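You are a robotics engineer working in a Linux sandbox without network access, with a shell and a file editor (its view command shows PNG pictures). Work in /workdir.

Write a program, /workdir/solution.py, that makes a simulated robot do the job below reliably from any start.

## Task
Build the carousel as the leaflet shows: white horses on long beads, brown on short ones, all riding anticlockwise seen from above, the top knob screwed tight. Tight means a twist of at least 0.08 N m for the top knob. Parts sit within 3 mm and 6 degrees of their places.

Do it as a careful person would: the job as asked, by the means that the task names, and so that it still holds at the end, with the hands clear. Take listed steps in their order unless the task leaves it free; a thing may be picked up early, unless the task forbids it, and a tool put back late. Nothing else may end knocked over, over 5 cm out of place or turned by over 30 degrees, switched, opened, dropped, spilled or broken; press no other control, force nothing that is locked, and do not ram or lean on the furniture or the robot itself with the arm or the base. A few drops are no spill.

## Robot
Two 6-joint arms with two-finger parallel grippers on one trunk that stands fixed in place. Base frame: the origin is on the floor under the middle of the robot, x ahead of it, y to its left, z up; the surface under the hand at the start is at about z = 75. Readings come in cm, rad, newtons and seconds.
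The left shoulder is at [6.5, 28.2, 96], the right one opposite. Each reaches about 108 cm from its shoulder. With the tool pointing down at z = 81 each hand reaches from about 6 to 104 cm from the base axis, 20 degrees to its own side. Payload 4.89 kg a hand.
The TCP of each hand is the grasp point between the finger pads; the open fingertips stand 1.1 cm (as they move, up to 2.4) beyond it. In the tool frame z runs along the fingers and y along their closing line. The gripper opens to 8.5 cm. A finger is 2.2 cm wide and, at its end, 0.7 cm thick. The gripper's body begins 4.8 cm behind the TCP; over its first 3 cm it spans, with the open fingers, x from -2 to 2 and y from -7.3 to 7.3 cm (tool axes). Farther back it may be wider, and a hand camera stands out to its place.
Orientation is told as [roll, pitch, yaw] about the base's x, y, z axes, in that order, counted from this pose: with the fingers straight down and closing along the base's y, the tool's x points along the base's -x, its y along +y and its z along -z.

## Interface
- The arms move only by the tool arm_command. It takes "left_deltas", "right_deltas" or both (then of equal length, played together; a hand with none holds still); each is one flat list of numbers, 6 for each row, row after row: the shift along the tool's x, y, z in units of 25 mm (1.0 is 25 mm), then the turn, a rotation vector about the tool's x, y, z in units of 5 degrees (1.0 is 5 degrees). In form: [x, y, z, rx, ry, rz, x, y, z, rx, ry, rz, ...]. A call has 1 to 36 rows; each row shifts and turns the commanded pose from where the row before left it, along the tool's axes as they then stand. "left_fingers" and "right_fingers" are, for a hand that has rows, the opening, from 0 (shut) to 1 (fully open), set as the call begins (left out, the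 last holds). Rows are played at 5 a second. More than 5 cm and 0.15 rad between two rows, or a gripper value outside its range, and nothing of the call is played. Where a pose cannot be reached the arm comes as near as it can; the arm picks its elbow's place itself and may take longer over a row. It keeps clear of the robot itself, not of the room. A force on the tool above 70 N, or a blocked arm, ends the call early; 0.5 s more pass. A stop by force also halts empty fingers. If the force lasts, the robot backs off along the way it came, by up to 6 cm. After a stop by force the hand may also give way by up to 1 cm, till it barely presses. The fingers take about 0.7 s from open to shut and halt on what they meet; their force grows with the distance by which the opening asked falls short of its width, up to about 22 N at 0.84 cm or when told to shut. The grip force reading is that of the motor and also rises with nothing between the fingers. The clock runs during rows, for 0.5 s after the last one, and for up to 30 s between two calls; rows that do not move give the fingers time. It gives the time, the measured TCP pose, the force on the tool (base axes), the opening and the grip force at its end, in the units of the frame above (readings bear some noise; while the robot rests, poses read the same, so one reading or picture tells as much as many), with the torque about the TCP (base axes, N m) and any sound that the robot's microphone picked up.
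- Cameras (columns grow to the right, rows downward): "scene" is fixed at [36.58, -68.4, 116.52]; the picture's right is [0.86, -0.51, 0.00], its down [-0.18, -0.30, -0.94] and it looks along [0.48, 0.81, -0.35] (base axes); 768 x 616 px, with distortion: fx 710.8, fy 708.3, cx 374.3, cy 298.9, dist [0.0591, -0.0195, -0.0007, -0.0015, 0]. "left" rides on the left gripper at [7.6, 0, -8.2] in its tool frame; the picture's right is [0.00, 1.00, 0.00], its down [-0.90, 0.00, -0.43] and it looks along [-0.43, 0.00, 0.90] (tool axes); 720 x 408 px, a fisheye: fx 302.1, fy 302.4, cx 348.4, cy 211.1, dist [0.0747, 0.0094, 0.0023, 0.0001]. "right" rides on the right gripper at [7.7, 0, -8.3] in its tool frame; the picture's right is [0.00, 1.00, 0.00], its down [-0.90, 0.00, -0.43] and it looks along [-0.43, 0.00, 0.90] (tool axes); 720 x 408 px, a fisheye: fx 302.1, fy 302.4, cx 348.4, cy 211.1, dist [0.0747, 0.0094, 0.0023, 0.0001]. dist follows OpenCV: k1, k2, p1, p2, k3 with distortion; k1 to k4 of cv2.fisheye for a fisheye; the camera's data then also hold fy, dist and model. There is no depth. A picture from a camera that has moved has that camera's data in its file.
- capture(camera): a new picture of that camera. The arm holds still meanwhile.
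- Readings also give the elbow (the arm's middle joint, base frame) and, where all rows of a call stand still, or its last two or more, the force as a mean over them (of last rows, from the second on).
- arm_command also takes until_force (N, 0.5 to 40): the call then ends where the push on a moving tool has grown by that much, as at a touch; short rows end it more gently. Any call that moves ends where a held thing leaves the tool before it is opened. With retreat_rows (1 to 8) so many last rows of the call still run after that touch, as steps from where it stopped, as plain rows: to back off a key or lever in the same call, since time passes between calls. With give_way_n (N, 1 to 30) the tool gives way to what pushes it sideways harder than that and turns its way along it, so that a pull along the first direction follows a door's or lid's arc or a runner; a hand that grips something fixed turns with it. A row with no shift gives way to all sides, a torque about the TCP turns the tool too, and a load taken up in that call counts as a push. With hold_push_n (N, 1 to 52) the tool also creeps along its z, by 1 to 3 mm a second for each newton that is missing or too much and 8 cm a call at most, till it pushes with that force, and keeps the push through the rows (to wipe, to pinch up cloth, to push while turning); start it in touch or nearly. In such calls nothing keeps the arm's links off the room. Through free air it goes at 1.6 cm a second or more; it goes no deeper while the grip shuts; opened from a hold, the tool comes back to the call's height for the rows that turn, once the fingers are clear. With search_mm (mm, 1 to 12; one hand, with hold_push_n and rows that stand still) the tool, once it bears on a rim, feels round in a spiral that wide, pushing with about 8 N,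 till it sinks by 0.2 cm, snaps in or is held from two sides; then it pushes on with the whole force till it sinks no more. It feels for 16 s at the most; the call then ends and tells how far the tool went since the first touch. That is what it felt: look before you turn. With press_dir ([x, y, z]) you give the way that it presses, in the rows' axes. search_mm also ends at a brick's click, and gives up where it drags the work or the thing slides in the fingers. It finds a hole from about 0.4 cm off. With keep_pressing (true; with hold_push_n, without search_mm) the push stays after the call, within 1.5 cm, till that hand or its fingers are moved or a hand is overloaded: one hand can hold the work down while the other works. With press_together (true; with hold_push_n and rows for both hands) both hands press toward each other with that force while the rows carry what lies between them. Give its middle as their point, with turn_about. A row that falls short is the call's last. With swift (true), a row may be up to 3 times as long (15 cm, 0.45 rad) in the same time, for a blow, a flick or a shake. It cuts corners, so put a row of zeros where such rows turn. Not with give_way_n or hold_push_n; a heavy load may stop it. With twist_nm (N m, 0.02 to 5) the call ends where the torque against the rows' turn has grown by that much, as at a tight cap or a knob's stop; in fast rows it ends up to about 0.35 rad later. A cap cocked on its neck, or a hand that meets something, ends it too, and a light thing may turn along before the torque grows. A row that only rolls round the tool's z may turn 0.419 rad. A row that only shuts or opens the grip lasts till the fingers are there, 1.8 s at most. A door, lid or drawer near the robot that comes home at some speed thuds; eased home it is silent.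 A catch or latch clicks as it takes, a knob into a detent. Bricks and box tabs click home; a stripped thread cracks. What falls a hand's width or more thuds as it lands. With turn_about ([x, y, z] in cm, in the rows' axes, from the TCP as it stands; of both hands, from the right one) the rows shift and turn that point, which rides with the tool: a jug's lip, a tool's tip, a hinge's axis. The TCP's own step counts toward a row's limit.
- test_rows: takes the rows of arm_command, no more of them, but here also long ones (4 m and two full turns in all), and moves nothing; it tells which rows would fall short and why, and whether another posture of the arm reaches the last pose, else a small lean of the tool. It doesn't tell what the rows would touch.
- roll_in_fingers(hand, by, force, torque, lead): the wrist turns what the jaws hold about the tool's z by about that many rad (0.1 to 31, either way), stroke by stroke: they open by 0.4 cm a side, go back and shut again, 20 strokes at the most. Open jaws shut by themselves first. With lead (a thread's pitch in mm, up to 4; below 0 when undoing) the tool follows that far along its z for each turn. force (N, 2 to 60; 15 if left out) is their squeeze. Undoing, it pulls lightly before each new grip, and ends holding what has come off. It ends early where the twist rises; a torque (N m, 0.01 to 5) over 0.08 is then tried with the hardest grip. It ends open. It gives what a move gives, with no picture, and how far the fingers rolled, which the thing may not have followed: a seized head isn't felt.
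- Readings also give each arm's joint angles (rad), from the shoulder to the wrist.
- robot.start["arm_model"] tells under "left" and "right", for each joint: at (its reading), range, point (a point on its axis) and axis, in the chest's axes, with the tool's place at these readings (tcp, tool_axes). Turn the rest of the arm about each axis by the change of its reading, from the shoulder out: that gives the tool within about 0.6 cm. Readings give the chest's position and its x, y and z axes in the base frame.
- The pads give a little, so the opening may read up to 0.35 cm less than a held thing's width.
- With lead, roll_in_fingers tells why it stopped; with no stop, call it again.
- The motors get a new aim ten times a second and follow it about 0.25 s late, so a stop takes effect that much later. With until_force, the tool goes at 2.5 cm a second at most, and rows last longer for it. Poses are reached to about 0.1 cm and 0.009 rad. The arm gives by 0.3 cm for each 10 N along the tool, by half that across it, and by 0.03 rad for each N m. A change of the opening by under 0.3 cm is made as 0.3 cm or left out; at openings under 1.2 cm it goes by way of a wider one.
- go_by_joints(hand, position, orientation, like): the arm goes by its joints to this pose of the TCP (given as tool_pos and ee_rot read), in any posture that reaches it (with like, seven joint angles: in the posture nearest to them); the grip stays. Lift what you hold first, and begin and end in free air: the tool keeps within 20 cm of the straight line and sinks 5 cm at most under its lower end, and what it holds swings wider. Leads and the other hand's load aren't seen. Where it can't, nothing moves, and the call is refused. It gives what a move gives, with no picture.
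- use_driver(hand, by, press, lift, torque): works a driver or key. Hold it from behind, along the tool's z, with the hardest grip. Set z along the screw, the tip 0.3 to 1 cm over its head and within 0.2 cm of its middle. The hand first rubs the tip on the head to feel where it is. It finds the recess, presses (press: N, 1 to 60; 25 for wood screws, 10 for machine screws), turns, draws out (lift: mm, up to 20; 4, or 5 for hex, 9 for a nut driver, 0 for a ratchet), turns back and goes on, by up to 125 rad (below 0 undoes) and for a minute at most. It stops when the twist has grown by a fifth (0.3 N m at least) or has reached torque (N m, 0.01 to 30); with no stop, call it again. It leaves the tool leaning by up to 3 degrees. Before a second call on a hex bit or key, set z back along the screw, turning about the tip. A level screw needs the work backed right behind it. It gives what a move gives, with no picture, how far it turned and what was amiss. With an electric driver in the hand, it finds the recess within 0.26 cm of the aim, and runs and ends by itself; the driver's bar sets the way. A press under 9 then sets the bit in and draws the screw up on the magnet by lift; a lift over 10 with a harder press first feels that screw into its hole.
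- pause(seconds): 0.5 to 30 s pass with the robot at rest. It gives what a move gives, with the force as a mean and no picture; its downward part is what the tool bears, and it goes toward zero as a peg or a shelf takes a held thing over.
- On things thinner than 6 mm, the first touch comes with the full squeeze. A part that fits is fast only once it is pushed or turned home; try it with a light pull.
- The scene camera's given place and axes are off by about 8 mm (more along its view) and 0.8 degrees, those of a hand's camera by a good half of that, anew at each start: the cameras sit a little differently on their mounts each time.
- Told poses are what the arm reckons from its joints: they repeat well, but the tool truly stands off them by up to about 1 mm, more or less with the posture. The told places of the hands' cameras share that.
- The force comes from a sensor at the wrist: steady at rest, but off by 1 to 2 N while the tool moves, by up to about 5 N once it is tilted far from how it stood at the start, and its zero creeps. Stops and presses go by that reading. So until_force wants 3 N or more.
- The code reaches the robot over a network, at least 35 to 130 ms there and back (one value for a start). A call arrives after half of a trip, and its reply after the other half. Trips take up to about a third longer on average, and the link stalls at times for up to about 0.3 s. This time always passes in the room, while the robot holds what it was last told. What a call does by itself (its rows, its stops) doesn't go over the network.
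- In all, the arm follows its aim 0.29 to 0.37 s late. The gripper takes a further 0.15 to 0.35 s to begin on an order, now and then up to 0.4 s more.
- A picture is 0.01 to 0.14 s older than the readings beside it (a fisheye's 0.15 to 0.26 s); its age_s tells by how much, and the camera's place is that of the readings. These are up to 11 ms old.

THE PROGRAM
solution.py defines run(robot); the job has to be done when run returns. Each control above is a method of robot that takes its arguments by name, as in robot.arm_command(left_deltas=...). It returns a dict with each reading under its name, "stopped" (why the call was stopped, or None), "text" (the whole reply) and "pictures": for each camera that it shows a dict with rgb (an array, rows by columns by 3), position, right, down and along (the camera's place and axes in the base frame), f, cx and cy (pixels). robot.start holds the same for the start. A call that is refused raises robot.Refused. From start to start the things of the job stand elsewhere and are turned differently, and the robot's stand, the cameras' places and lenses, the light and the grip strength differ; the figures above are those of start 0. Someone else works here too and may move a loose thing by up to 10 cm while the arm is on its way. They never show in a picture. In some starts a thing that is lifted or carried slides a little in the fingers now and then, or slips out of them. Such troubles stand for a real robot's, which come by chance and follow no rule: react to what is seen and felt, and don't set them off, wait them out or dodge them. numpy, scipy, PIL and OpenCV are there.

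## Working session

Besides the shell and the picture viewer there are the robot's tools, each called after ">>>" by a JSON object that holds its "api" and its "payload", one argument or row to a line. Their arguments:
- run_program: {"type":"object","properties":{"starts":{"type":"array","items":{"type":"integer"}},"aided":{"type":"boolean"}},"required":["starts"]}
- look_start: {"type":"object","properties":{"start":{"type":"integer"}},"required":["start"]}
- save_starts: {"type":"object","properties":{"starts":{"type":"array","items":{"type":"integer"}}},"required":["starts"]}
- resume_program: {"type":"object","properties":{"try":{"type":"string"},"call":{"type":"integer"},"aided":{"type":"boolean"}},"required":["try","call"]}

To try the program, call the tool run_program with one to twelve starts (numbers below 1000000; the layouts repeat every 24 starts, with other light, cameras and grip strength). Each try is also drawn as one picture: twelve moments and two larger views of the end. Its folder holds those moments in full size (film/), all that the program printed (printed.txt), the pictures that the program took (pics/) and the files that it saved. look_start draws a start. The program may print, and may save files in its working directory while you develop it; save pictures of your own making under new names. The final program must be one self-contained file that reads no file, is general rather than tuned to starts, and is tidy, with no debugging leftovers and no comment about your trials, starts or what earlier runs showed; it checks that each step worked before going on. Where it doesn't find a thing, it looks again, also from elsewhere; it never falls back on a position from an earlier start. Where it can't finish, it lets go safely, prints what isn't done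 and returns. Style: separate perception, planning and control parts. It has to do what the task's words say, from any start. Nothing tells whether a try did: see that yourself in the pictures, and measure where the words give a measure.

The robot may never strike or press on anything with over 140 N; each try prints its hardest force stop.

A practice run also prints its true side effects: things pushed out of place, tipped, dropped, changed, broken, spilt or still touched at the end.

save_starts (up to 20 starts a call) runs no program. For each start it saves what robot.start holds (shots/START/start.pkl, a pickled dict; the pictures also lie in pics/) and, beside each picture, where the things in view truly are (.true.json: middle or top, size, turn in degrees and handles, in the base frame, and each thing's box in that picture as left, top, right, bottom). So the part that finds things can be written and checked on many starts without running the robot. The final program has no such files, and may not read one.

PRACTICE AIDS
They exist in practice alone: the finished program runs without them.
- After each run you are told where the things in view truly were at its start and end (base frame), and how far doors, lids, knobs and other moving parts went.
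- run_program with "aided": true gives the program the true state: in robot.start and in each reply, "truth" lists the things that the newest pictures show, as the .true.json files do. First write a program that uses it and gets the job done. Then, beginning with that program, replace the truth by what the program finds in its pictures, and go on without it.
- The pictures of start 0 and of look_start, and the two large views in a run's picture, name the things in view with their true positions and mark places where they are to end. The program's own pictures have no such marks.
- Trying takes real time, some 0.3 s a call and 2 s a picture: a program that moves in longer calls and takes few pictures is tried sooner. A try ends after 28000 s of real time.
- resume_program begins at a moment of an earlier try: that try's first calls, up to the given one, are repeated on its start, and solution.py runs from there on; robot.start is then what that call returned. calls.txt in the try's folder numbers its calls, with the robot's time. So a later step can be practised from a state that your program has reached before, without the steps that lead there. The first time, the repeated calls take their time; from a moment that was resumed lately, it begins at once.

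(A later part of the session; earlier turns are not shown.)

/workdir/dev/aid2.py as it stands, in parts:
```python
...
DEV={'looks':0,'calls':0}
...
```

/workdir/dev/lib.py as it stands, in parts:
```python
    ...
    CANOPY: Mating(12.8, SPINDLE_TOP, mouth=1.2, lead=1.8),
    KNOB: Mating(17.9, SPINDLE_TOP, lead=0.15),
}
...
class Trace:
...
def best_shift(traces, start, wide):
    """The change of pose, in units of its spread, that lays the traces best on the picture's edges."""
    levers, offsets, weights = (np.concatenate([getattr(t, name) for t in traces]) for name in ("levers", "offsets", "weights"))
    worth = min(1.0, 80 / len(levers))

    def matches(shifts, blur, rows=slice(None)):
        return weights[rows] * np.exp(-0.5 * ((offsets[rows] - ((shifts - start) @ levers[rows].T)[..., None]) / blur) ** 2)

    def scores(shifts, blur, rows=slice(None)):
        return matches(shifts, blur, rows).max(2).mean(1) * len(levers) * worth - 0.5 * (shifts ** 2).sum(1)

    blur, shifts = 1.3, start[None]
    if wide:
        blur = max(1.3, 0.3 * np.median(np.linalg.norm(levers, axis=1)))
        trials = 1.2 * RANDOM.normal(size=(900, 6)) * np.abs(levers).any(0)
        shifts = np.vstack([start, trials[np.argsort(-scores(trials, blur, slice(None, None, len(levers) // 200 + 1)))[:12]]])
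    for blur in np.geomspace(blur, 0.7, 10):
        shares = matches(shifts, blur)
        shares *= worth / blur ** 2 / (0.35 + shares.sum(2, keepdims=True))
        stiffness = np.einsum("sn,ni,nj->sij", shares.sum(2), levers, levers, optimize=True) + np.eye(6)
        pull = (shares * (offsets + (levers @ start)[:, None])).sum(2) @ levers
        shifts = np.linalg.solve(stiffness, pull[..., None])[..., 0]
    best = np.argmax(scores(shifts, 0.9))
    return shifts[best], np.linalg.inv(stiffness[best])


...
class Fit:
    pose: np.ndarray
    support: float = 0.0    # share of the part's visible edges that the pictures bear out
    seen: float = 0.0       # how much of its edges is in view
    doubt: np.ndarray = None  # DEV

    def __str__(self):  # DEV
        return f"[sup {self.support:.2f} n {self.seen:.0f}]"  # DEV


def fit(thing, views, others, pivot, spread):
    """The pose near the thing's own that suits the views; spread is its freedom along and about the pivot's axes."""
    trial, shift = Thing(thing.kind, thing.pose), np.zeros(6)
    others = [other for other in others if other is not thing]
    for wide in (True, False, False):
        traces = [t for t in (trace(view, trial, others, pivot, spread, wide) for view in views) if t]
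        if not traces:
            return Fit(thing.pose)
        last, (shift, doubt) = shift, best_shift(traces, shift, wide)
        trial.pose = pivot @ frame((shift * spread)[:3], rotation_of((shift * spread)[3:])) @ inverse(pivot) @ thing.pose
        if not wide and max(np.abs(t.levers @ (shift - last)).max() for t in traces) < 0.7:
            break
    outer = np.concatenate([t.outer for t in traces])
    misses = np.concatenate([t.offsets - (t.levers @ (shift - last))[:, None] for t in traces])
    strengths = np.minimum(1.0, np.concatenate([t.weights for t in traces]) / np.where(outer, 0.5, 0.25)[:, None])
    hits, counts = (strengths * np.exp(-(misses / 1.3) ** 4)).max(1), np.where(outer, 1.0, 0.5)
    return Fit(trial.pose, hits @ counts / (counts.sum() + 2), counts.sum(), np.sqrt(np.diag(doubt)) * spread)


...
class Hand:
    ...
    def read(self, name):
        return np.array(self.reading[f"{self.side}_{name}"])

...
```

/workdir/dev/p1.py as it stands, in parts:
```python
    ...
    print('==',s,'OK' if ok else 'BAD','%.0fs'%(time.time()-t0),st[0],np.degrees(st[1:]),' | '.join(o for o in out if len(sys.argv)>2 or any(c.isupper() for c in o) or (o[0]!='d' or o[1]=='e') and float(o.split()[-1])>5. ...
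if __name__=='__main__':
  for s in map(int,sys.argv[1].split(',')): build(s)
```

```bash
cd /workdir && cat src/65_builder.py src/70_job.py
```

```text
# =============================================================================
# CONTROL: looking over the table, and moving parts about on it
# =============================================================================

class Workshop:
    """Both hands and the world that they work in."""

    def __init__(self, robot):
        self.hands = {side: Hand(robot, side) for side in SIDES}
        self.world, self.shunned, self.doubted = None, [], []

    def missing(self):
        return [kind for kind in LOOSE_KINDS if sum(thing.kind is kind for thing in self.world.things) < kind.count]

    def tour(self, hand, vary):
        """Pictures from one hand's survey stations; the first tour also finds how its camera sits."""
        views = []
        for pose in survey_stations(hand.side, vary):
            hand.follow(swinging(hand.side, hand.aim, pose), FULL_OPENING)
            views.append(hand.look())
        hand.follow(swinging(hand.side, hand.aim, station(hand.side, *PARKED)))
        if hand.mount is None:
            hand.mount = find_mount(views)
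            for view in views:
                view.camera = view.told @ hand.mount
        return views

    def survey(self):
        """Find everything on the table anew, from further places if something doesn't show."""
        for hand in self.hands.values():
            if self.world:
                self.park(hand)
            else:
                hand.follow(swinging(hand.side, hand.aim, station(hand.side, *ASIDE)))
        views = []
        for _ in range(2):
            vary = bool(self.world or views)
            views += [view for hand in self.hands.values() for view in self.tour(hand, vary)]
            self.world = self.world or find_board(views)
            if self.world:
                find_leaflet(self.world, views)
                if self.world.of(DECK, loose=False):
                    find_deck_again(self.world, views)
                find_parts(self.world, views)
                note_world(self)  # DEV
                if not self.missing():
                    return
        if not self.world:
            raise Trouble("the base is not to be seen")

    def shape_of(self, hand, opening=0.0):
        """The balls that fill a hand and its load, and the things that they aren't to be tested against."""
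        balls = gripper_balls(max(opening, hand.width))
        if not hand.load:
            return balls, []
        return np.vstack([balls, load_balls(hand.load.thing.kind, hand.load.in_hand)]), [hand.load.thing]

    def travel(self, hand, goal, opening=None):
        route = find_route(self.world, hand.side, hand.aim, goal, *self.shape_of(hand, opening or 0.0))
        if route is None:
            raise Trouble("the arm has no free way")
        if hand.follow(route, opening):
            raise Mislaid("the arm was stopped on its way")

    def park(self, hand):
        goal = station(hand.side, *PARKED)
        for _ in range(4):
            if np.linalg.norm(origin(hand.aim) - origin(goal)) < 1:
                return
            try:
                self.travel(hand, goal)
            except Trouble:
                hand.shift(5 * unit(UP - axis(hand.aim, 2)), until_force=12)

    def reach_for(self, grasp):
        """With the other hand out of the way, bring a hand to the start of a grasp's way in."""
        for hand in self.hands.values():
            if hand.side != grasp.side:
                self.park(hand)
        hand = self.hands[grasp.side]
        self.travel(hand, shifted(grasp.tool, grasp.way), grasp.opening)
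        return hand

    def grip(self, hand, tool, grasp):
        """Go in along a grasp's way and shut the fingers; backs out if they meet anything else."""
        outside = shifted(tool, grasp.way)
        hand.move(outside)
        blocked = hand.move(tool, 0.5, until_force=5)
        if not blocked:
            hand.trim(tool, within=0.08)
            if hand.pinch(grasp.pinch.width):
                return
        hand.release(grasp.opening)
        hand.move(outside)
        raise Mislaid("the fingers met something" if blocked else "the fingers didn't close on the part")

    def fetch(self, plan):
        """Pick up a plan's part, and give the hand that holds it."""
        thing, grasp = plan.thing, plan.grasp
        log("FETCH", thing.kind.name, thing.middle, grasp.side, angles(grasp.tool), f"w {grasp.pinch.width:.1f} open {grasp.opening:.1f} cost {grasp.cost:.1f}", grasp.way)  # DEV
        thing.pose = plan.pose
        self.shunned.append(grasp.tool)
        hand = self.reach_for(grasp)
        view = hand.look()
        pose = examine(self.world, thing, view)
        gone = [t for t in strayed(self.world, view, thing.middle) if all(np.linalg.norm(t.middle - p) > 1 for p in self.doubted)]
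        self.doubted += [t.middle for t in gone]
        if pose is None or gone:
            raise Mislaid("a part is no longer where it was seen")
        before, thing.pose = Thing(thing.kind, thing.pose), pose
        if np.linalg.norm(thing.middle - before.middle) > 0.6 or thing.kind.turn_between(pose, before.pose) > 0.2:
            raise Trouble("a part stands differently than it seemed")
        tool = pose @ inverse(before.pose) @ grasp.tool
        if thing.kind.round and thing.upright:
            tool = shifted(grasp.tool, thing.middle - before.middle)
        self.grip(hand, tool, grasp)
        self.shunned.pop()
        in_hand = inverse(hand.pose) @ pose
        hand.load = Load(thing, grasp.pinch, shifted(in_hand, -apply(in_hand, [grasp.pinch.centre])[0] * (0, 1, 0)), hand.width)
        hand.shift(LIFT * UP, 0.9)
        return hand

    def check_load(self, hand, view):
        """Measure the held part; tells whether it sits about as it was thought to."""
        load = hand.load
        in_hand = measure_held(view, load.thing.kind, load.pinch, load.in_hand)
        if in_hand is None:
            return False
        before, load.in_hand = Thing(load.thing.kind, view.tool @ load.in_hand), in_hand
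        load.thing.pose = view.tool @ in_hand
        return (np.linalg.norm(load.thing.middle - before.middle) < 0.5
                and angle_between(axis(load.thing.pose, 2), axis(before.pose, 2)) < 0.12)

    def choose_drop(self, hand, *destination):
        load = hand.load
        drops = find_drops(self.world, hand.side, load.thing, load.in_hand, load.width, *destination)
        if not drops:
            raise Trouble("the part can't be set down as it is held")
        return best_drop(hand.side, hand.aim, drops)[0]

    def let_go(self, hand, drop):
        hand.release(drop.opening)
        hand.shift(drop.way, 1.2)

    def set_aside(self, hand):
        """Put the held part on a free place."""
        thing = hand.load.thing
        self.check_load(hand, hand.look())
        for _ in range(3):
            drop = self.choose_drop(hand, *spare_places(self.world, thing))
            log("ASIDE", thing.kind.name, origin(drop.part), angles(drop.tool), f"cost {drop.cost:.1f}")  # DEV
            self.travel(hand, shifted(drop.tool, drop.rise * UP))
            if self.check_load(hand, hand.look()):
                break
        tool = holding_upright(drop.tool, hand.load.in_hand, thing.kind, drop.part)
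        hand.move(shifted(tool, drop.rise * UP))
        hand.lower(tool, force=4)
        if hand.pose[2, 3] > tool[2, 3] + 0.6:
            hand.shift(LIFT * UP)
            raise Mislaid("something is on the free place")
        thing.pose = shifted(thing.pose, UP * (drop.part[2, 3] - thing.pose[2, 3]))
        thing.pose = frame(origin(thing.pose), (tool @ hand.load.in_hand)[:3, :3])
        self.let_go(hand, drop)

    def empty_hands(self):
        """Put down whatever is held: on a free place, or else straight below."""
        for hand in self.hands.values():
            for _ in range(2):
                with contextlib.suppress(Trouble):
                    if hand.load:
                        self.set_aside(hand)
            with contextlib.suppress(Trouble):
                if hand.load:
                    hand.shift(UP * (TABLE_TOP - hand.aim[2, 3]), 0.4, until_force=4)
                    hand.release(hand.width + 1.4)
                    hand.shift(4.5 * UP)
# =============================================================================
# CONTROL: the leaflet's steps
# =============================================================================

ENTRY_GAP, HEADING_TOLERANCE = 0.25, np.radians(3)
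KNOB_GRIP, KNOB_OPENING, KNOB_TRAVEL, TIGHT = 2.9, 4.3, 0.65, 0.105


class Builder(Workshop):
    """Puts the carousel together."""

    def turn_deck(self, angle):
        while abs(angle) > 0.06:
            drag = plan_drag(self.world, angle)
            if drag is None:
                raise Trouble("no pole can be reached to turn the deck")
            log("DRAG", drag.socket, drag.grasp.side, angles(drag.grasp.tool), np.degrees([drag.angle, angle]), drag.follow, f"cost {drag.grasp.cost:.1f}")  # DEV
            hand, before = self.reach_for(drag.grasp), self.world.socket(drag.socket)
            if measure_deck(self.world, hand.look()) is None:
                raise Mislaid("the deck isn't as it was left")
            now = self.world.socket(drag.socket)
            self.grip(hand, shifted(drag.grasp.tool, origin(now) - origin(before)), drag.grasp)
            turn = drag.angle - bearing(axis(inverse(before) @ now, 0))
            steps = np.linspace(0, turn, 2 + int(abs(turn) / 0.07))[1:]
            blocked = hand.follow(drag_poses(self.world, drag.socket, hand.aim, steps, drag.follow), until_force=8)
            pole = apply(hand.pose, [UP * (fingertip(hand.width) - drag.grasp.pinch.depth)])[0]
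            hand.release(drag.grasp.opening)
            self.world.move_carousel(turn=wrap(bearing(pole - self.world.centre) - bearing(axis(now, 0))))
            hand.shift(way_out(self.world, hand.side, hand.aim, drag.grasp.opening)[1], 1.2)
            if blocked:
                raise Mislaid("the deck doesn't turn freely")
            angle -= drag.angle

    def line_up(self, hand, socket):
        """See the held part and its entry in one picture; gives the drop and the entry."""
        kind = hand.load.thing.kind
        for attempt in range(4):
            drop = self.choose_drop(hand, *seats_for(self.world, kind, socket))
            places = standoffs(shifted(drop.tool, drop.rise * UP), kind)
            places = places[clearances(self.world, hand.side, places, *self.shape_of(hand)).min(1) > 0.15]
            if not len(places):
                break
            log("LINE UP", kind.name, socket, angles(drop.tool), f"cost {drop.cost:.1f} open {drop.opening:.1f}", drop.way, len(places))  # DEV
            self.travel(hand, places[attempt // 2 % len(places)])
            view = hand.look()
            steady = self.check_load(hand, view)
            entry = measure_entry(self.world, view, kind, socket)
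            if steady and entry is not None:
                return drop, entry
        raise Mislaid(f"the {kind.name} can't be lined up")

    def thread(self, hand, tool, entry, attempt):
        """Feel for the entry from this pose over it; tells whether the part went in."""
        mating = MATINGS[hand.load.thing.kind]
        mouth = apply(hand.load.in_hand, [mating.mouth * UP])[0]
        for offset in dither(tool, attempt):
            hand.move(shifted(tool, offset), 0.6)
            hand.trim(shifted(tool, offset), mouth)
            hand.shift(-(ENTRY_GAP + mating.lead) * UP, 0.12, until_force=4)
            depth = entry[2] - apply(hand.pose, [mouth])[0, 2]
            log("   peck", offset, f"depth {depth:.2f}", apply(hand.pose, [mouth])[0] - entry)  # DEV
            if depth > mating.lead - 0.3:
                return True
            hand.shift(UP * (tool[2, 3] - hand.aim[2, 3]))
        return False

    def slide_home(self, hand, home):
        """Lower a threaded part to its seat, easing it sideways where it binds; tells whether it got there."""
        for _ in range(4):
            free = hand.read("force")
            hand.lower(home)
            log("   home", origin(hand.pose) - origin(home))  # DEV
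            if hand.pose[2, 3] < home[2, 3] + 0.3:
                return True
            ease = 0.07 * unit((hand.read("force") - free) * (1, 1, 0))
            home = shifted(home, ease)
            hand.shift(0.3 * UP + ease)
        return False

    def put_on(self, hand, socket):
        """Bring the held part to its seat, let go of it and see that it is there."""
        load, kind = hand.load, hand.load.thing.kind
        mating = MATINGS[kind]
        for attempt in range(4):
            drop, entry = self.line_up(hand, socket)
            seat = self.world.seat(kind, socket)
            home = holding_upright(drop.tool, load.in_hand, kind, seat)
            hover = shifted(home, entry + HOVER * UP - origin(seat))
            self.travel(hand, hover)
            if self.thread(hand, shifted(hover, (ENTRY_GAP - HOVER - mating.mouth) * UP), entry, attempt) and self.slide_home(hand, home):
                break
            hand.move(hover, 1.0)
        else:
            raise Trouble(f"the {kind.name} doesn't go on")
        self.let_go(hand, drop)
        load.thing.pose = home @ load.in_hand
        self.world.mount(load.thing, socket)
        if not self.is_seated(hand, load, drop, socket):
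            self.world.unmount(load.thing, socket)
            self.survey()
            if kind not in self.missing():
                raise Trouble(f"the {kind.name} didn't stay on")
            self.world.things.append(load.thing)
            self.world.mount(load.thing, socket)

    def is_seated(self, hand, load, drop, socket):
        """Look at a part just put on, from farther off if need be, and turn a horse that heads askew."""
        thing, backed = load.thing, False
        for _ in range(4):
            view = hand.look()
            if socket is not None or thing.kind is DECK:
                measure_deck(self.world, view, doubt=0.08)
            result = measure_seated(self.world, view, thing)
            if result.support < TRUSTED - 0.08 or result.pose[2, 3] > thing.pose[2, 3] + 0.35:
                if backed:
                    return False
                backed = True
                self.travel(hand, shifted(hand.aim, 3 * unit(UP - axis(hand.aim, 2))))
                continue
            askew = 0.0 if thing.kind.round else bearing(axis(inverse(thing.pose) @ result.pose, 0))
            if abs(askew) < HEADING_TOLERANCE:
                break
            log("   STRAIGHTEN", np.degrees(askew))  # DEV
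            tool = turned(thing.pose, origin(thing.pose), about(UP, askew)) @ inverse(load.in_hand)
            self.grip(hand, tool, Grasp(hand.side, load.pinch, tool, drop.opening, 0.0, drop.way))
            hand.follow(circling(hand.aim, origin(thing.pose), -askew))
            self.let_go(hand, drop)
        return True

    def make_room(self, kind):
        """Move a part of this kind, or one that stands by it, to where it is easy to take."""
        things = self.world.of(kind)
        plans = [plan_staging(self.world, thing, self.shunned) for thing in things if kind not in (POLE, DECK, CANOPY)]
        plan = min(filter(None, plans), key=lambda entry: entry.cost, default=None)
        plan = plan or next(filter(None, (plan_staging(self.world, thing, self.shunned) for thing in neighbours(self.world, things))), None)
        if plan is None:
            self.shunned.clear()
            raise Mislaid(f"no {kind.name} can be taken")
        self.set_aside(self.fetch(plan))

    def persist(self, step, tries):
        """Repeat a step till it tells that it is done, tidying up after each trouble."""
        last = None
        for _ in range(tries):
            try:
                if step():
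                    return
            except Trouble as trouble:
                log("TROUBLE", type(trouble).__name__, trouble)  # DEV
                last = trouble
                self.empty_hands()
                if isinstance(trouble, Mislaid):
                    self.survey()
        raise Trouble(str(last or "a step makes no headway"))

    def clear_the_way(self):
        def step():
            plan = plan_clearing(self.world, self.shunned)
            if plan:
                self.set_aside(self.fetch(plan))
            return plan is None
        with contextlib.suppress(Trouble):
            self.persist(step, 10)

    def install(self, kind, socket=None):
        def step():
            if not self.world.of(kind):
                raise Mislaid(f"no {kind.name} is to be seen")
            plan = plan_mating(self.world, kind, socket, self.shunned)
            if plan is None:
                self.make_room(kind)
            elif plan.turn:
                self.turn_deck(plan.turn)
            else:
                self.put_on(self.fetch(plan), socket)
            return len(self.world.of(kind, loose=False)) > count
        count = len(self.world.of(kind, loose=False))
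        self.persist(lambda: len(self.world.of(kind, loose=False)) > count or step(), 12)

    def twist(self, hand, angle, press, step=0.1, **options):
        """Turn the gripped knob, pressing it lightly down."""
        down = (hand.aim[:3, :3].T @ -UP).tolist()
        return hand.follow(circling(hand.aim, self.world.centre, angle, step), hold_push_n=press, press_dir=down, **options)

    def grip_knob(self, hand, tool):
        """Swing the open fingers round the knob to a pose and shut them; gives the reading of a light press."""
        hand.release(KNOB_OPENING)
        swing = wrap(bearing(axis(tool, 2)) - bearing(axis(hand.aim, 2)))
        hand.follow(turned(tool, self.world.centre, about(UP, np.linspace(-swing, 0, 2 + int(abs(swing) / 0.13)))))
        hand.trim(tool, within=0.1)
        press = float(np.clip(hand.read("force")[2] + 2.0, 1.0, 6.0))
        if not hand.pinch(KNOB.pinches[0].width):
            raise Trouble("the knob isn't on the spindle")
        return press

    def holding_twist(self, hand, tool):
        """How hard the knob resists a slow turn: the torque under load less that with open fingers."""
        press, loaded, free = self.grip_knob(hand, tool), [], []
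        for angle in (-0.16, -0.05, -0.05, -0.05):
            self.twist(hand, angle, press, 0.03)
            loaded.append(hand.read("torque")[2])
            hand.rest()
            loaded.append(hand.read("torque")[2])
        hand.release(KNOB_OPENING)
        for _ in range(6):
            hand.rest()
            free.append(hand.read("torque")[2])
        log("   TWIST", np.array(loaded), np.array(free), np.mean(loaded[2:]) - np.mean(free))  # DEV
        return np.mean(loaded[2:]) - np.mean(free)

    def screw_knob(self):
        """Turn the knob clockwise, stroke by stroke, till it is tight."""
        top = self.world.seat(KNOB)[2, 3] + KNOB_GRIP
        side, first, last = plan_strokes(self.world, top)
        hand = self.reach_for(Grasp(side, KNOB.pinches[0], knob_tool(self.world, first, top), KNOB_OPENING, 0.0, 4 * UP))
        measure_spindle(self.world, hand.look())
        hand.move(knob_tool(self.world, first, top), 0.5, until_force=6)
        height, usual, twists = top, [[], [], []], [0.0]
        for _ in range(int(12 * 2 * np.pi / (first - last))):
            press, before = self.grip_knob(hand, knob_tool(self.world, first, height)), hand.pose[2, 3]
            for readings in usual:
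                stopped = self.twist(hand, (last - first) / len(usual), press, twist_nm=0.2)
                torque = hand.read("torque")[2]
                resists = stopped or readings and torque > np.median(readings) + 0.1
                if resists:
                    break
                readings.append(torque)
            height = np.clip(height + hand.pose[2, 3] - before, top - KNOB_TRAVEL, top)
            log("   stroke", f"height {height:.2f} press {press:.1f}", [float(r[-1]) for r in usual if r], resists)  # DEV
            if resists:
                twists.append(self.holding_twist(hand, knob_tool(self.world, (first + last) / 2, height)))
                if twists[-1] > TIGHT + 0.02 or min(twists[-2:]) > TIGHT - 0.02:
                    hand.shift(4 * UP)
                    return
        raise Trouble("the knob doesn't come tight")

    def steps(self):
        """The leaflet's steps in their order, each with its name."""
        def fill_sockets(level):
            for _ in SOCKETS:
                socket = min((i for i, stack in enumerate(self.world.stacks) if len(stack) == level),
                             key=lambda i: abs(turn_to_front(self.world, i)))
                self.install(STACKS[socket][level], socket)
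        return [("finding the parts", self.survey),
                ("the deck", lambda: (self.clear_the_way(), self.install(DECK))),
                ("the column", lambda: (self.clear_the_way(), self.install(COLUMN))),
                ("the poles", lambda: fill_sockets(0)),
                ("the beads", lambda: fill_sockets(1)),
                ("the horses", lambda: fill_sockets(2)),
                ("the canopy", lambda: self.install(CANOPY)),
                ("the top knob", lambda: self.install(KNOB)),
                ("screwing the knob tight", self.screw_knob)]

    def stand_clear(self):
        self.empty_hands()
        for hand in self.hands.values() if self.world else ():
            if hand.width < KNOB_OPENING - 1:
                hand.release(hand.width + 1.2)
            self.park(hand)


def run(robot):
    builder = Builder(robot)
    steps = builder.steps()
    attach(builder, robot)  # DEV
    try:
        while steps:
            steps[0][1]()
            steps.pop(0)
            note_world(builder)  # DEV
        print("The carousel is built and its knob is tight.")
    except (Trouble, robot.Refused) as trouble:
        print(f"Stopped: {trouble}. Not done: {', '.join(name for name, _ in steps)}.")
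    builder.stand_clear()
```

```bash
cd /workdir && cat > build.py <<'EOF'
import glob,sys
files=sorted(glob.glob('/workdir/src/[0-9]*.py'))
def text(upto='99',extra=()):
    return ('\n\n\n'.join(open(f).read().strip('\n') for f in [f for f in files if f.split('/')[-1][:2]<=upto]+list(extra))+'\n')
def final():
    import re
    t='\n'.join(l for l in text().split('\n') if not l.endswith('# DEV'))
    t=t.replace(', np.sqrt(np.diag(doubt)) * spread)',')')
    return re.sub(r'\n{4,}','\n\n\n',t)
if __name__=='__main__':
    upto=sys.argv[1] if len(sys.argv)>1 else '99'
    open('/workdir/solution.py','w').write(final() if upto=='final' else text(upto,sys.argv[2:]))
    open('/workdir/dev/lib.py','w').write(text())
EOF
sed -i 's/KNOB: Mating(17.9, SPINDLE_TOP, lead=0.15)/KNOB: Mating(17.9, SPINDLE_TOP, lead=0.45)/' src/20_kit.py
python - <<'EOF'
import re
p='/workdir/src/35_fit.py'; t=open(p).read()
t=t.replace("    doubt: np.ndarray = None  # DEV\n","")
t=t.replace("last, (shift, doubt) = shift, best_shift(traces, shift, wide)","last, shift = shift, best_shift(traces, shift, wide)")
t=t.replace(", counts.sum(), np.sqrt(np.diag(doubt)) * spread)",", counts.sum())")
t=t.replace("""    best = np.argmax(scores(shifts, 0.9))
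    return shifts[best], np.linalg.inv(stiffness[best])""","""    return shifts[np.argmax(scores(shifts, 0.9))]""")
open(p,'w').write(t)
EOF
grep -n "doubt" src/*.py | head; python build.py 99 dev/aid2.py; cat dev/fake2.py; (cd dev && OMP_NUM_THREADS=1 timeout 500 python fake2.py 3)
```

```text
src/40_find.py:115:        lacking, doubtful = kind.count - len(world.of(kind, loose=False)), []
src/40_find.py:125:                    doubtful.append((trust + score, thing))
src/40_find.py:126:        for _, thing in sorted(doubtful, key=lambda entry: -entry[0]):
src/45_close.py:63:def measure_deck(world, view, doubt=0.05):
src/45_close.py:66:    result = fit(deck, [view], world.things, deck.pose, np.array([0.2, 0.2, 0.04, 0.006, 0.006, doubt]))
src/60_control.py:55:            self.feel_load(doubtful=stopped and "until_force" not in options)
src/60_control.py:58:    def feel_load(self, doubtful):
src/60_control.py:61:        if doubtful or self.width < load.width - 0.35:
src/65_builder.py:10:        self.world, self.shunned, self.doubted = None, [], []
src/65_builder.py:106:        gone = [t for t in strayed(self.world, view, thing.middle) if all(np.linalg.norm(t.middle - p) > 1 for p in self.doubted)]
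"""logic dry run: kinematics only, perception stubbed"""
import sys,pickle,os,time; sys.path[:0]=['/workdir/dev','/workdir']
import numpy as np, p1, lib as S
exec(open('/workdir/dev/aid2.py').read(),S.__dict__)
class Fake:
    class Refused(Exception): pass
    def __init__(s,i):
        s.start=pickle.load(open(f'/workdir/shots/{i}/start.pkl','rb')); s.r=dict(s.start); s.r['text']=''; s.r['stopped']=None; s.want=0; s.turn=0; s.r['clock']=0; s.pics=0
        s.P={h:S.Hand(s,h).pose for h in S.SIDES}
    def arm_command(s,**k):
        for h in S.SIDES:
            for r in np.reshape(k.get(h+'_deltas',[]),(-1,6)):
                assert np.linalg.norm(r[:3])*2.5<=5 and np.radians(np.linalg.norm(r[3:])*5)<=.15,r
                s.P[h]=s.P[h]@S.frame(r[:3]*2.5,S.rotation_of(np.radians(r[3:]*5))); s.r['clock']=round(s.r['clock']+.2,1)
                if S.joints_for(h,s.P[h])[1]<-.01: print('OUT OF REACH',h,s.P[h][:3,3],S.joints_for(h,s.P[h])[0])
                if 'hold_push_n' in k: s.turn+=np.radians(np.linalg.norm(r[3:])*5)
            s.r[h+'_tool_pos']=list(s.P[h][:3,3]); s.r[h+'_ee_rot']=list(S.Rotation.from_matrix(s.P[h][:3,:3]@S.TOOL_DOWN).as_euler('xyz'))
            if h+'_fingers' in k: s.r[h+'_grip_width']=k[h+'_fingers']*8.5 or s.want; s.r['clock']+=1
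            s.r[h+'_torque']=[0,0,.17*(s.turn>38 and s.r[h+'_grip_width']<3)]
        s.r['clock']+=.6
        return dict(s.r)
    def pause(s,**k): s.r['clock']+=.6; return dict(s.r)
    def capture(s,camera): s.pics+=1; return dict(pictures=s.start['pictures'])
pinch=S.Hand.pinch
def p2(h,w): F.want=w; return pinch(h,w)
S.Hand.pinch=p2; S.keep=lambda *a:None
S.find_mount=lambda v:np.eye(4); S.find_board=lambda v:p1.sim(N); S.find_leaflet=S.find_parts=S.find_deck_again=lambda *a:None
S.examine=lambda w,t,v:t.pose; S.strayed=lambda *a:[]; S.measure_held=lambda v,k,p,i:i
S.measure_spindle=lambda w,v:w.centre+S.SPINDLE_TOP*S.UP; S.measure_deck=lambda w,v,doubt=0:w.deck.pose
S.measure_pole=lambda w,v,s:S.origin(w.socket(s))+13.6*S.UP; S.measure_seated=lambda w,v,t:S.Fit(t.pose,.8,100)
for N in map(int,sys.argv[1].split(',')):
    os.makedirs(f'/tmp/dry{N}',exist_ok=True); os.chdir(f'/tmp/dry{N}'); os.system('rm -f log.txt'); F=Fake(N); t=time.time(); S.DEV['calls']=0
    S.run(F); L=open('log.txt').read()
    print(N,'clock %.0f calls %d pics %d cpu %.0f'%(F.r['clock'],S.DEV['calls'],F.pics,time.time()-t),{k:L.count(k) for k in('FETCH','DRAG','ASIDE')},[l for l in L.split('\n') if l.startswith('TROUBLE')],L[L.find('Traceback'):] if 'Traceback' in L else '',flush=True)
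The carousel is built and its knob is tight.
3 clock 1065 calls 545 pics 66 cpu 17 {'FETCH': 16, 'DRAG': 7, 'ASIDE': 0} [] 
```

>>> {"api": "run_program", "payload": {
  "starts": [3,12,6,15],
  "aided": true
}}

```text
start 3: the program ran to its end; ended at 1432 s after 798 calls; force stops 0; side effects: none; picture: runs/013_start3/film.png
truly, at the start (base frame, cm): carousel deck middle [90.6, 22.0, 77.6], turned 104.0 degrees; centre column middle [86.1, 5.2, 80.1], turned -65.0 degrees; striped canopy middle [86.5, -33.0, 78.1], turned -90.0 degrees; carousel pole middle [74.0, 19.5, 81.2], turned -90.0 degrees; long bead middle [78.2, -16.0, 77.4], turned -171.0 degrees; carousel horse middle [99.8, -26.6, 77.8], turned -107.0 degrees; carousel pole middle [74.0, 14.5, 81.2], turned -90.0 degrees; short bead middle [76.4, -20.3, 76.6], turned 38.0 degrees; carousel horse middle [85.2, -18.4, 78.7], turned -66.0 degrees; carousel pole middle [74.0, 9.5, 81.2], turned -90.0 degrees; long bead middle [74.0, -30.5, 77.4], turned -90.0 degrees; carousel horse middle [64.7, 24.0, 78.7], turned -31.0 degrees; carousel pole middle [74.0, 4.5, 81.2], turned -90.0 degrees; short bead middle [70.1, 5.1, 76.6], turned -18.0 degrees; carousel horse middle [70.9, -5.1, 78.7], turned 9.0 degrees; top knob middle [64.2, -30.8, 77.3], turned -73.0 degrees
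truly, at the end (base frame, cm): carousel deck middle [89.7, 18.5, 77.6], turned 104.0 degrees; centre column middle [86.1, 5.2, 80.1], turned -65.0 degrees; striped canopy middle [86.5, -33.0, 78.1], turned -90.0 degrees; carousel pole middle [74.0, 19.5, 81.2], turned -90.0 degrees; long bead middle [78.2, -16.0, 77.4], turned -171.0 degrees; carousel horse middle [99.8, -26.6, 77.8], turned -107.0 degrees; carousel pole middle [74.0, 14.5, 81.2], turned -90.0 degrees; short bead middle [76.4, -20.3, 76.6], turned 38.0 degrees; carousel horse middle [66.6, -19.0, 78.7], turned -57.0 degrees; carousel pole middle [74.0, 9.5, 81.2], turned -90.0 degrees; long bead middle [74.0, -30.5, 77.4], turned -90.0 degrees; carousel horse middle [64.7, 24.0, 78.7], turned -31.0 degrees; carousel pole middle [74.0, 4.5, 81.2], turned -90.0 degrees; short bead middle [70.1, 5.1, 76.6], turned -18.0 degrees; carousel horse middle [70.9, -5.1, 78.7], turned 9.0 degrees; top knob middle [64.4, -30.7, 77.3], turned 17.0 degrees
Stopped: the deck can't be lined up. Not done: the deck, the column, the poles, the beads, the horses, the canopy, the top knob, screwing the knob tight.

start 12: the program ran to its end; ended at 1185 s after 613 calls; force stops 0; side effects: none; picture: runs/013_start12/film.png
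truly, at the start (base frame, cm): carousel deck middle [86.5, 17.0, 77.6], turned -90.0 degrees; centre column middle [65.0, 15.5, 80.1], turned -180.0 degrees; striped canopy middle [86.5, -38.0, 78.1], turned -90.0 degrees; carousel pole middle [74.0, 14.5, 81.2], turned -90.0 degrees; long bead middle [87.3, -22.2, 77.4], turned 12.0 degrees; carousel horse middle [65.0, 0.7, 78.7], turned 162.0 degrees; carousel pole middle [74.0, 9.5, 81.2], turned -90.0 degrees; short bead middle [74.7, -4.0, 76.6], turned 121.0 degrees; carousel horse middle [65.8, -14.7, 78.7], turned -155.0 degrees; carousel pole middle [74.0, 4.5, 81.2], turned -90.0 degrees; long bead middle [74.0, -35.5, 77.4], turned -90.0 degrees; carousel horse middle [66.8, 8.8, 78.7], turned -108.0 degrees; carousel pole middle [74.0, -0.5, 81.2], turned -90.0 degrees; short bead middle [71.1, -8.1, 76.6], turned 114.0 degrees; carousel horse middle [87.4, 4.7, 78.7], turned -125.0 degrees; top knob middle [74.0, -41.5, 77.8], turned -90.0 degrees
truly, at the end (base frame, cm): carousel deck middle [85.0, -10.5, 79.8], turned 66.0 degrees; centre column middle [85.0, -10.5, 85.7], turned 164.0 degrees; striped canopy middle [85.0, -10.4, 90.9], turned -94.0 degrees; carousel pole middle [89.8, -8.7, 84.2], turned -126.0 degrees; long bead middle [89.8, -8.7, 81.8], turned 162.0 degrees; carousel horse middle [80.1, -12.3, 84.6], turned -71.0 degrees; carousel pole middle [86.6, -15.4, 84.2], turned 154.0 degrees; short bead middle [86.7, -15.4, 81.0], turned -101.0 degrees; carousel horse middle [83.0, -5.6, 83.0], turned -159.0 degrees; carousel pole middle [83.1, -5.6, 84.2], turned -172.0 degrees; long bead middle [80.0, -12.3, 81.8], turned -100.0 degrees; carousel horse middle [89.7, -8.6,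 84.6], turned 108.0 degrees; carousel pole middle [80.1, -12.2, 84.2], turned 151.0 degrees; short bead middle [83.1, -5.6, 81.0], turned 111.0 degrees; carousel horse middle [86.8, -15.4, 83.0], turned 15.0 degrees; top knob middle [85.0, -10.5, 95.1], turned 111.0 degrees
The carousel is built and its knob is tight.

start 6: the program ran to its end; ended at 1392 s after 797 calls; force stops 0; side effects: none; picture: runs/013_start6/film.png
truly, at the start (base frame, cm): carousel deck middle [90.8, 22.9, 77.6], turned 106.0 degrees; centre column middle [67.4, 24.8, 80.1], turned 79.0 degrees; striped canopy middle [86.5, -33.0, 78.1], turned -90.0 degrees; carousel pole middle [74.0, 19.5, 81.2], turned -90.0 degrees; long bead middle [72.5, -9.6, 77.4], turned 19.0 degrees; carousel horse middle [65.9, -6.0, 78.7], turned -107.0 degrees; carousel pole middle [74.0, 14.5, 81.2], turned -90.0 degrees; short bead middle [78.1, -18.9, 76.6], turned 170.0 degrees; carousel horse middle [89.9, -22.0, 78.7], turned -5.0 degrees; carousel pole middle [74.0, 9.5, 81.2], turned -90.0 degrees; long bead middle [74.0, -30.5, 77.4], turned -90.0 degrees; carousel horse middle [64.3, 5.8, 78.7], turned 106.0 degrees; carousel pole middle [74.0, 4.5, 81.2], turned -90.0 degrees; short bead middle [73.0, -13.6, 76.6], turned -119.0 degrees; carousel horse middle [69.3, 16.2, 78.7], turned -118.0 degrees; top knob middle [74.0, -36.5, 77.8], turned -90.0 degrees
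truly, at the end (base frame, cm): carousel deck middle [89.8, 19.0, 77.6], turned -9.0 degrees; centre column middle [67.4, 24.8, 80.1], turned 79.0 degrees; striped canopy middle [86.5, -33.0, 78.1], turned -90.0 degrees; carousel pole middle [74.0, 19.5, 81.2], turned -90.0 degrees; long bead middle [72.5, -9.6, 77.4], turned 19.0 degrees; carousel horse middle [65.9, -6.0, 78.7], turned -107.0 degrees; carousel pole middle [74.0, 14.5, 81.2], turned -90.0 degrees; short bead middle [78.1, -18.9, 76.6], turned 170.0 degrees; carousel horse middle [91.5, -22.8, 78.7], turned -14.0 degrees; carousel pole middle [74.0, 9.5, 81.2], turned -90.0 degrees; long bead middle [74.0, -30.5, 77.4], turned -90.0 degrees; carousel horse middle [64.3, 5.8, 78.7], turned 106.0 degrees; carousel pole middle [74.0, 4.5, 81.2], turned -90.0 degrees; short bead middle [73.0, -13.6, 76.6], turned -119.0 degrees; carousel horse middle [69.3, 16.2, 78.7], turned -118.0 degrees; top knob middle [74.0, -36.5, 77.8], turned -90.0 degrees
Stopped: the deck can't be lined up. Not done: the deck, the column, the poles, the beads, the horses, the canopy, the top knob, screwing the knob tight.

start 15: the program ran to its end; ended at 1984 s after 968 calls; force stops 0; side effects: none; picture: runs/013_start15/film.png
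truly, at the start (base frame, cm): carousel deck middle [86.5, 32.0, 77.6], turned -90.0 degrees; centre column middle [66.4, 16.3, 80.1], turned 47.0 degrees; striped canopy middle [86.5, -23.0, 78.1], turned -90.0 degrees; carousel pole middle [74.0, 29.5, 81.2], turned -90.0 degrees; long bead middle [68.9, 6.5, 77.4], turned -129.0 degrees; carousel horse middle [72.3, 1.9, 78.7], turned 155.0 degrees; carousel pole middle [74.0, 24.5, 81.2], turned -90.0 degrees; short bead middle [86.7, -7.9, 76.6], turned 41.0 degrees; carousel horse middle [64.3, -5.9, 78.7], turned -20.0 degrees; carousel pole middle [74.0, 19.5, 81.2], turned -90.0 degrees; long bead middle [65.2, -24.7, 77.4], turned 98.0 degrees; carousel horse middle [78.0, -9.0, 78.7], turned -97.0 degrees; carousel pole middle [74.0, 14.5, 81.2], turned -90.0 degrees; short bead middle [78.7, 17.9, 76.6], turned -65.0 degrees; carousel horse middle [64.4, 34.0, 78.7], turned 145.0 degrees; top knob middle [74.0, -26.5, 77.8], turned -90.0 degrees
truly, at the end (base frame, cm): carousel deck middle [90.3, 28.6, 77.6], turned 81.0 degrees; centre column middle [66.4, 16.3, 80.1], turned 47.0 degrees; striped canopy middle [86.5, -23.0, 78.1], turned -90.0 degrees; carousel pole middle [74.0, 29.5, 81.2], turned -90.0 degrees; long bead middle [68.9, 6.5, 77.4], turned -129.0 degrees; carousel horse middle [72.3, 1.9, 78.7], turned 155.0 degrees; carousel pole middle [74.0, 24.5, 81.2], turned -90.0 degrees; short bead middle [64.9, -14.3, 76.7], turned 16.0 degrees; carousel horse middle [64.3, -5.9, 78.7], turned -20.0 degrees; carousel pole middle [74.0, 19.5, 81.2], turned -90.0 degrees; long bead middle [65.2, -24.7, 77.4], turned 98.0 degrees; carousel horse middle [78.0, -9.0, 78.7], turned -97.0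 degrees; carousel pole middle [74.0, 14.5, 81.2], turned -90.0 degrees; short bead middle [78.7, 17.9, 76.6], turned -65.0 degrees; carousel horse middle [64.4, 34.0, 78.7], turned 145.0 degrees; top knob middle [74.0, -26.5, 77.8], turned -90.0 degrees
Stopped: the arm was stopped on its way. Not done: the deck, the column, the poles, the beads, the horses, the canopy, the top knob, screwing the knob tight.
```

```bash
cd /workdir && grep -v "^      \.\|cand" runs/013_start3/log.txt | cut -c1-230 | head -70
```

```text
   LOOK 0 call 5 cpu 1 
   LOOK 1 call 8 cpu 1 
   LOOK 2 call 11 cpu 1 
   LOOK 3 call 14 cpu 1 
   LOOK 4 call 17 cpu 1 
   LOOK 5 call 21 cpu 2 
   LOOK 6 call 24 cpu 2 
   LOOK 7 call 27 cpu 2 
   LOOK 8 call 30 cpu 2 
   LOOK 9 call 33 cpu 2 
leaflet [sup 0.51 n 773] [102.2   -4.57  77.75] -0.2626048546158279
WORLD call 34 [85.   -5.47 77.75] deck [90.6 22.  77.6]; canopy [ 86.5 -33.   78.1]; column [86.1  5.3 80.1]; pole [74.1 14.5 81.2]; pole [74.   9.5 81.2]; pole [74.  19.5 81.2]; pole [74.1  4.6 81.2]; white horse [ 99.8 -26.7  77
WORLD call 34 [85.   -5.47 77.75] deck [90.6 22.  77.6]; canopy [ 86.5 -33.   78.1]; column [86.1  5.3 80.1]; pole [74.1 14.5 81.2]; pole [74.   9.5 81.2]; pole [74.  19.5 81.2]; pole [74.1  4.6 81.2]; white horse [ 99.8 -26.7  77
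FETCH brown horse [ 85.13 -18.37  78.69] right (-68, -5) w 1.6 open 3.0 cost 1.2 [ 0.12 -0.15  4.5 ]
   LOOK 10 call 37 cpu 23 horse [85.2, -18.4, 78.7] y-66 t0 z75.9; bead [78.2, -16.0, 77.4] y-171 t0 z75.9; bead [76.4, -20.3, 76.6] y38 t0 z75.9
   examine brown horse [sup 0.82 n 144] [-0.03  0.02  0.  ]
   near brown horse [sup 0.00 n 0]
   LOOK 11 call 44 cpu 23 horse [85.1, -18.4, 81.2] y-67 t0 z78.4; bead [78.2, -16.0, 77.4] y-171 t0 z75.9; bead [76.4, -20.3, 76.6] y38 t0 z75.9
   held brown horse [sup 0.76 n 133] [ 0.04 -0.08  0.06] [-0.45  0.26 -0.85]
ASIDE brown horse [ 66.   -18.47  77.75] (-61, -5) cost 0.5
   LOOK 12 call 47 cpu 23 horse [66.2, -18.5, 82.5] y-60 t0 z79.7; bead [76.4, -20.3, 76.6] y38 t0 z75.9; knob [64.4, -30.7, 77.3] y17 t90 z75.7
   held brown horse [sup 0.81 n 134] [-0.    0.03 -0.03] [-0.04 -0.2   0.12]
FETCH deck [90.6  22.04 77.59] left (-24, 50) w 3.2 open 4.7 cost 0.5 [-1.74  0.77  4.08]
   LOOK 13 call 56 cpu 24 deck [90.6, 22.0, 77.6] y104 t0 z75.9; pole [74.0, 19.5, 81.2] y-90 t0 z75.9; pole [74.0, 14.5, 81.2] y-90 t0 z75.9
   examine deck [sup 0.76 n 268] [-0.04 -0.02 -0.04]
   near pole [sup 0.00 n 0]
   near pole [sup 0.00 n 0]
LINE UP deck None (-54, 50) cost 0.9 open 4.8 [-1.14  1.54  4.07] 4
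   LOOK 14 call 64 cpu 24 deck [79.0, 2.4, 98.7] y75 t1 z96.9; pole [74.0, 4.5, 81.2] y-90 t0 z75.9; pole [74.0, 9.5, 81.2] y-90 t0 z75.9
   held deck [sup 0.67 n 314] [ 0.05 -0.02 -0.08] [-0.49 -0.18  0.03]
   spindle [sup 0.13 n 36] [84.99 -5.28 95.95]
LINE UP deck None (-54, 50) cost 0.8 open 4.8 [-1.12  1.53  4.08] 4
   LOOK 15 call 67 cpu 25 deck [78.9, 2.4, 98.8] y75 t0 z97.0; pole [74.0, 4.5, 81.2] y-90 t0 z75.9; pole [74.0, 9.5, 81.2] y-90 t0 z75.9
   held deck [sup 0.69 n 314] [-0.    0.01 -0.05] [-0.    0.09 -0.06]
   spindle [sup 0.09 n 38] [84.9  -5.53 95.95]
LINE UP deck None (-54, 50) cost 0.7 open 4.8 [-1.13  1.53  4.08] 4
   LOOK 16 call 70 cpu 25 
   held deck [sup 0.69 n 316] [-0.01  0.01  0.02] [-0.07  0.13 -0.09]
   spindle [sup 0.00 n 0] [85.   -5.47 95.95]
LINE UP deck None (-53, 50) cost 0.8 open 4.8 [-1.13  1.52  4.08] 4
   LOOK 17 call 73 cpu 25 
   held deck [sup 0.69 n 309] [ 0.    0.02 -0.01] [-0.04 -0.06 -0.03]
   spindle [sup 0.00 n 0] [85.   -5.47 95.95]
TROUBLE Mislaid the deck can't be lined up
   LOOK 18 call 75 cpu 25 
   held deck [sup 0.69 n 309] [ 0.  0. -0.] [ 0.   -0.01 -0.  ]
ASIDE deck [90.   18.53 77.75] (-23, 50) cost 1.5
   LOOK 19 call 78 cpu 25 deck [90.0, 18.4, 81.6] y105 t0 z79.9; column [86.1, 5.2, 80.1] y-65 t0 z75.9; pole [74.0, 19.5, 81.2] y-90 t0 z75.9
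   held deck [sup 0.66 n 318] [-0.02 -0.06  0.01] [ 0.24 -0.07  0.14]
   LOOK 20 call 86 cpu 26 
   LOOK 21 call 89 cpu 26 
   LOOK 22 call 92 cpu 26 
   LOOK 23 call 95 cpu 26 deck [89.8, 18.5, 77.6] y104 t0 z75.9; pole [74.0, 19.5, 81.2] y-90 t0 z75.9; pole [74.0, 14.5, 81.2] y-90 t0 z75.9
   LOOK 24 call 98 cpu 26 
   LOOK 25 call 102 cpu 26 
   LOOK 26 call 105 cpu 26 
   LOOK 27 call 108 cpu 26 bead [74.0, -30.5, 77.4] y-90 t0 z75.9; horse [66.6, -19.0, 78.7] y-57 t0 z75.9; knob [64.4, -30.7, 77.3] y17 t90 z75.7
   LOOK 28 call 111 cpu 26 
   LOOK 29 call 114 cpu 26 
leaflet [sup 0.56 n 747] [102.19  -4.77  77.75] -0.1762278085440863
WORLD call 115 [85.   -5.47 77.75] deck [89.8 18.6 77.6]; canopy [ 86.5 -33.   78.1]; column [86.1  5.3 80.1]; pole [74.  14.5 81.2]; pole [74.1 19.5 81.2]; pole [74.   9.6 81.2]; pole [74.   4.6 81.2]; white horse [ 99.8 -26.6  7
FETCH deck [89.83 18.57 77.59] left (-24, 50) w 3.2 open 4.7 cost 0.5 [-1.74  0.77  4.08]
   LOOK 30 call 118 cpu 40 deck [89.8, 18.5, 77.6] y104 t0 z75.9; pole [74.0, 19.5, 81.2] y-90 t0 z75.9; column [86.1, 5.2, 80.1] y-65 t0 z75.9
   examine deck [sup 0.75 n 272] [ 0.   -0.03 -0.04]
   near pole [sup 0.00 n 0]
   near pole [sup 0.00 n 0]
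   near pole [sup 0.00 n 0]
   near pole [sup 0.40 n 27]
LINE UP deck None (-53, 50) cost 0.8 open 4.8 [-1.14  1.54  4.07] 4
   LOOK 31 call 126 cpu 40 deck [78.9, 2.5, 98.7] y75 t0 z96.9; pole [74.0, 4.5, 81.2] y-90 t0 z75.9; pole [74.0, 9.5, 81.2] y-90 t0 z75.9
```

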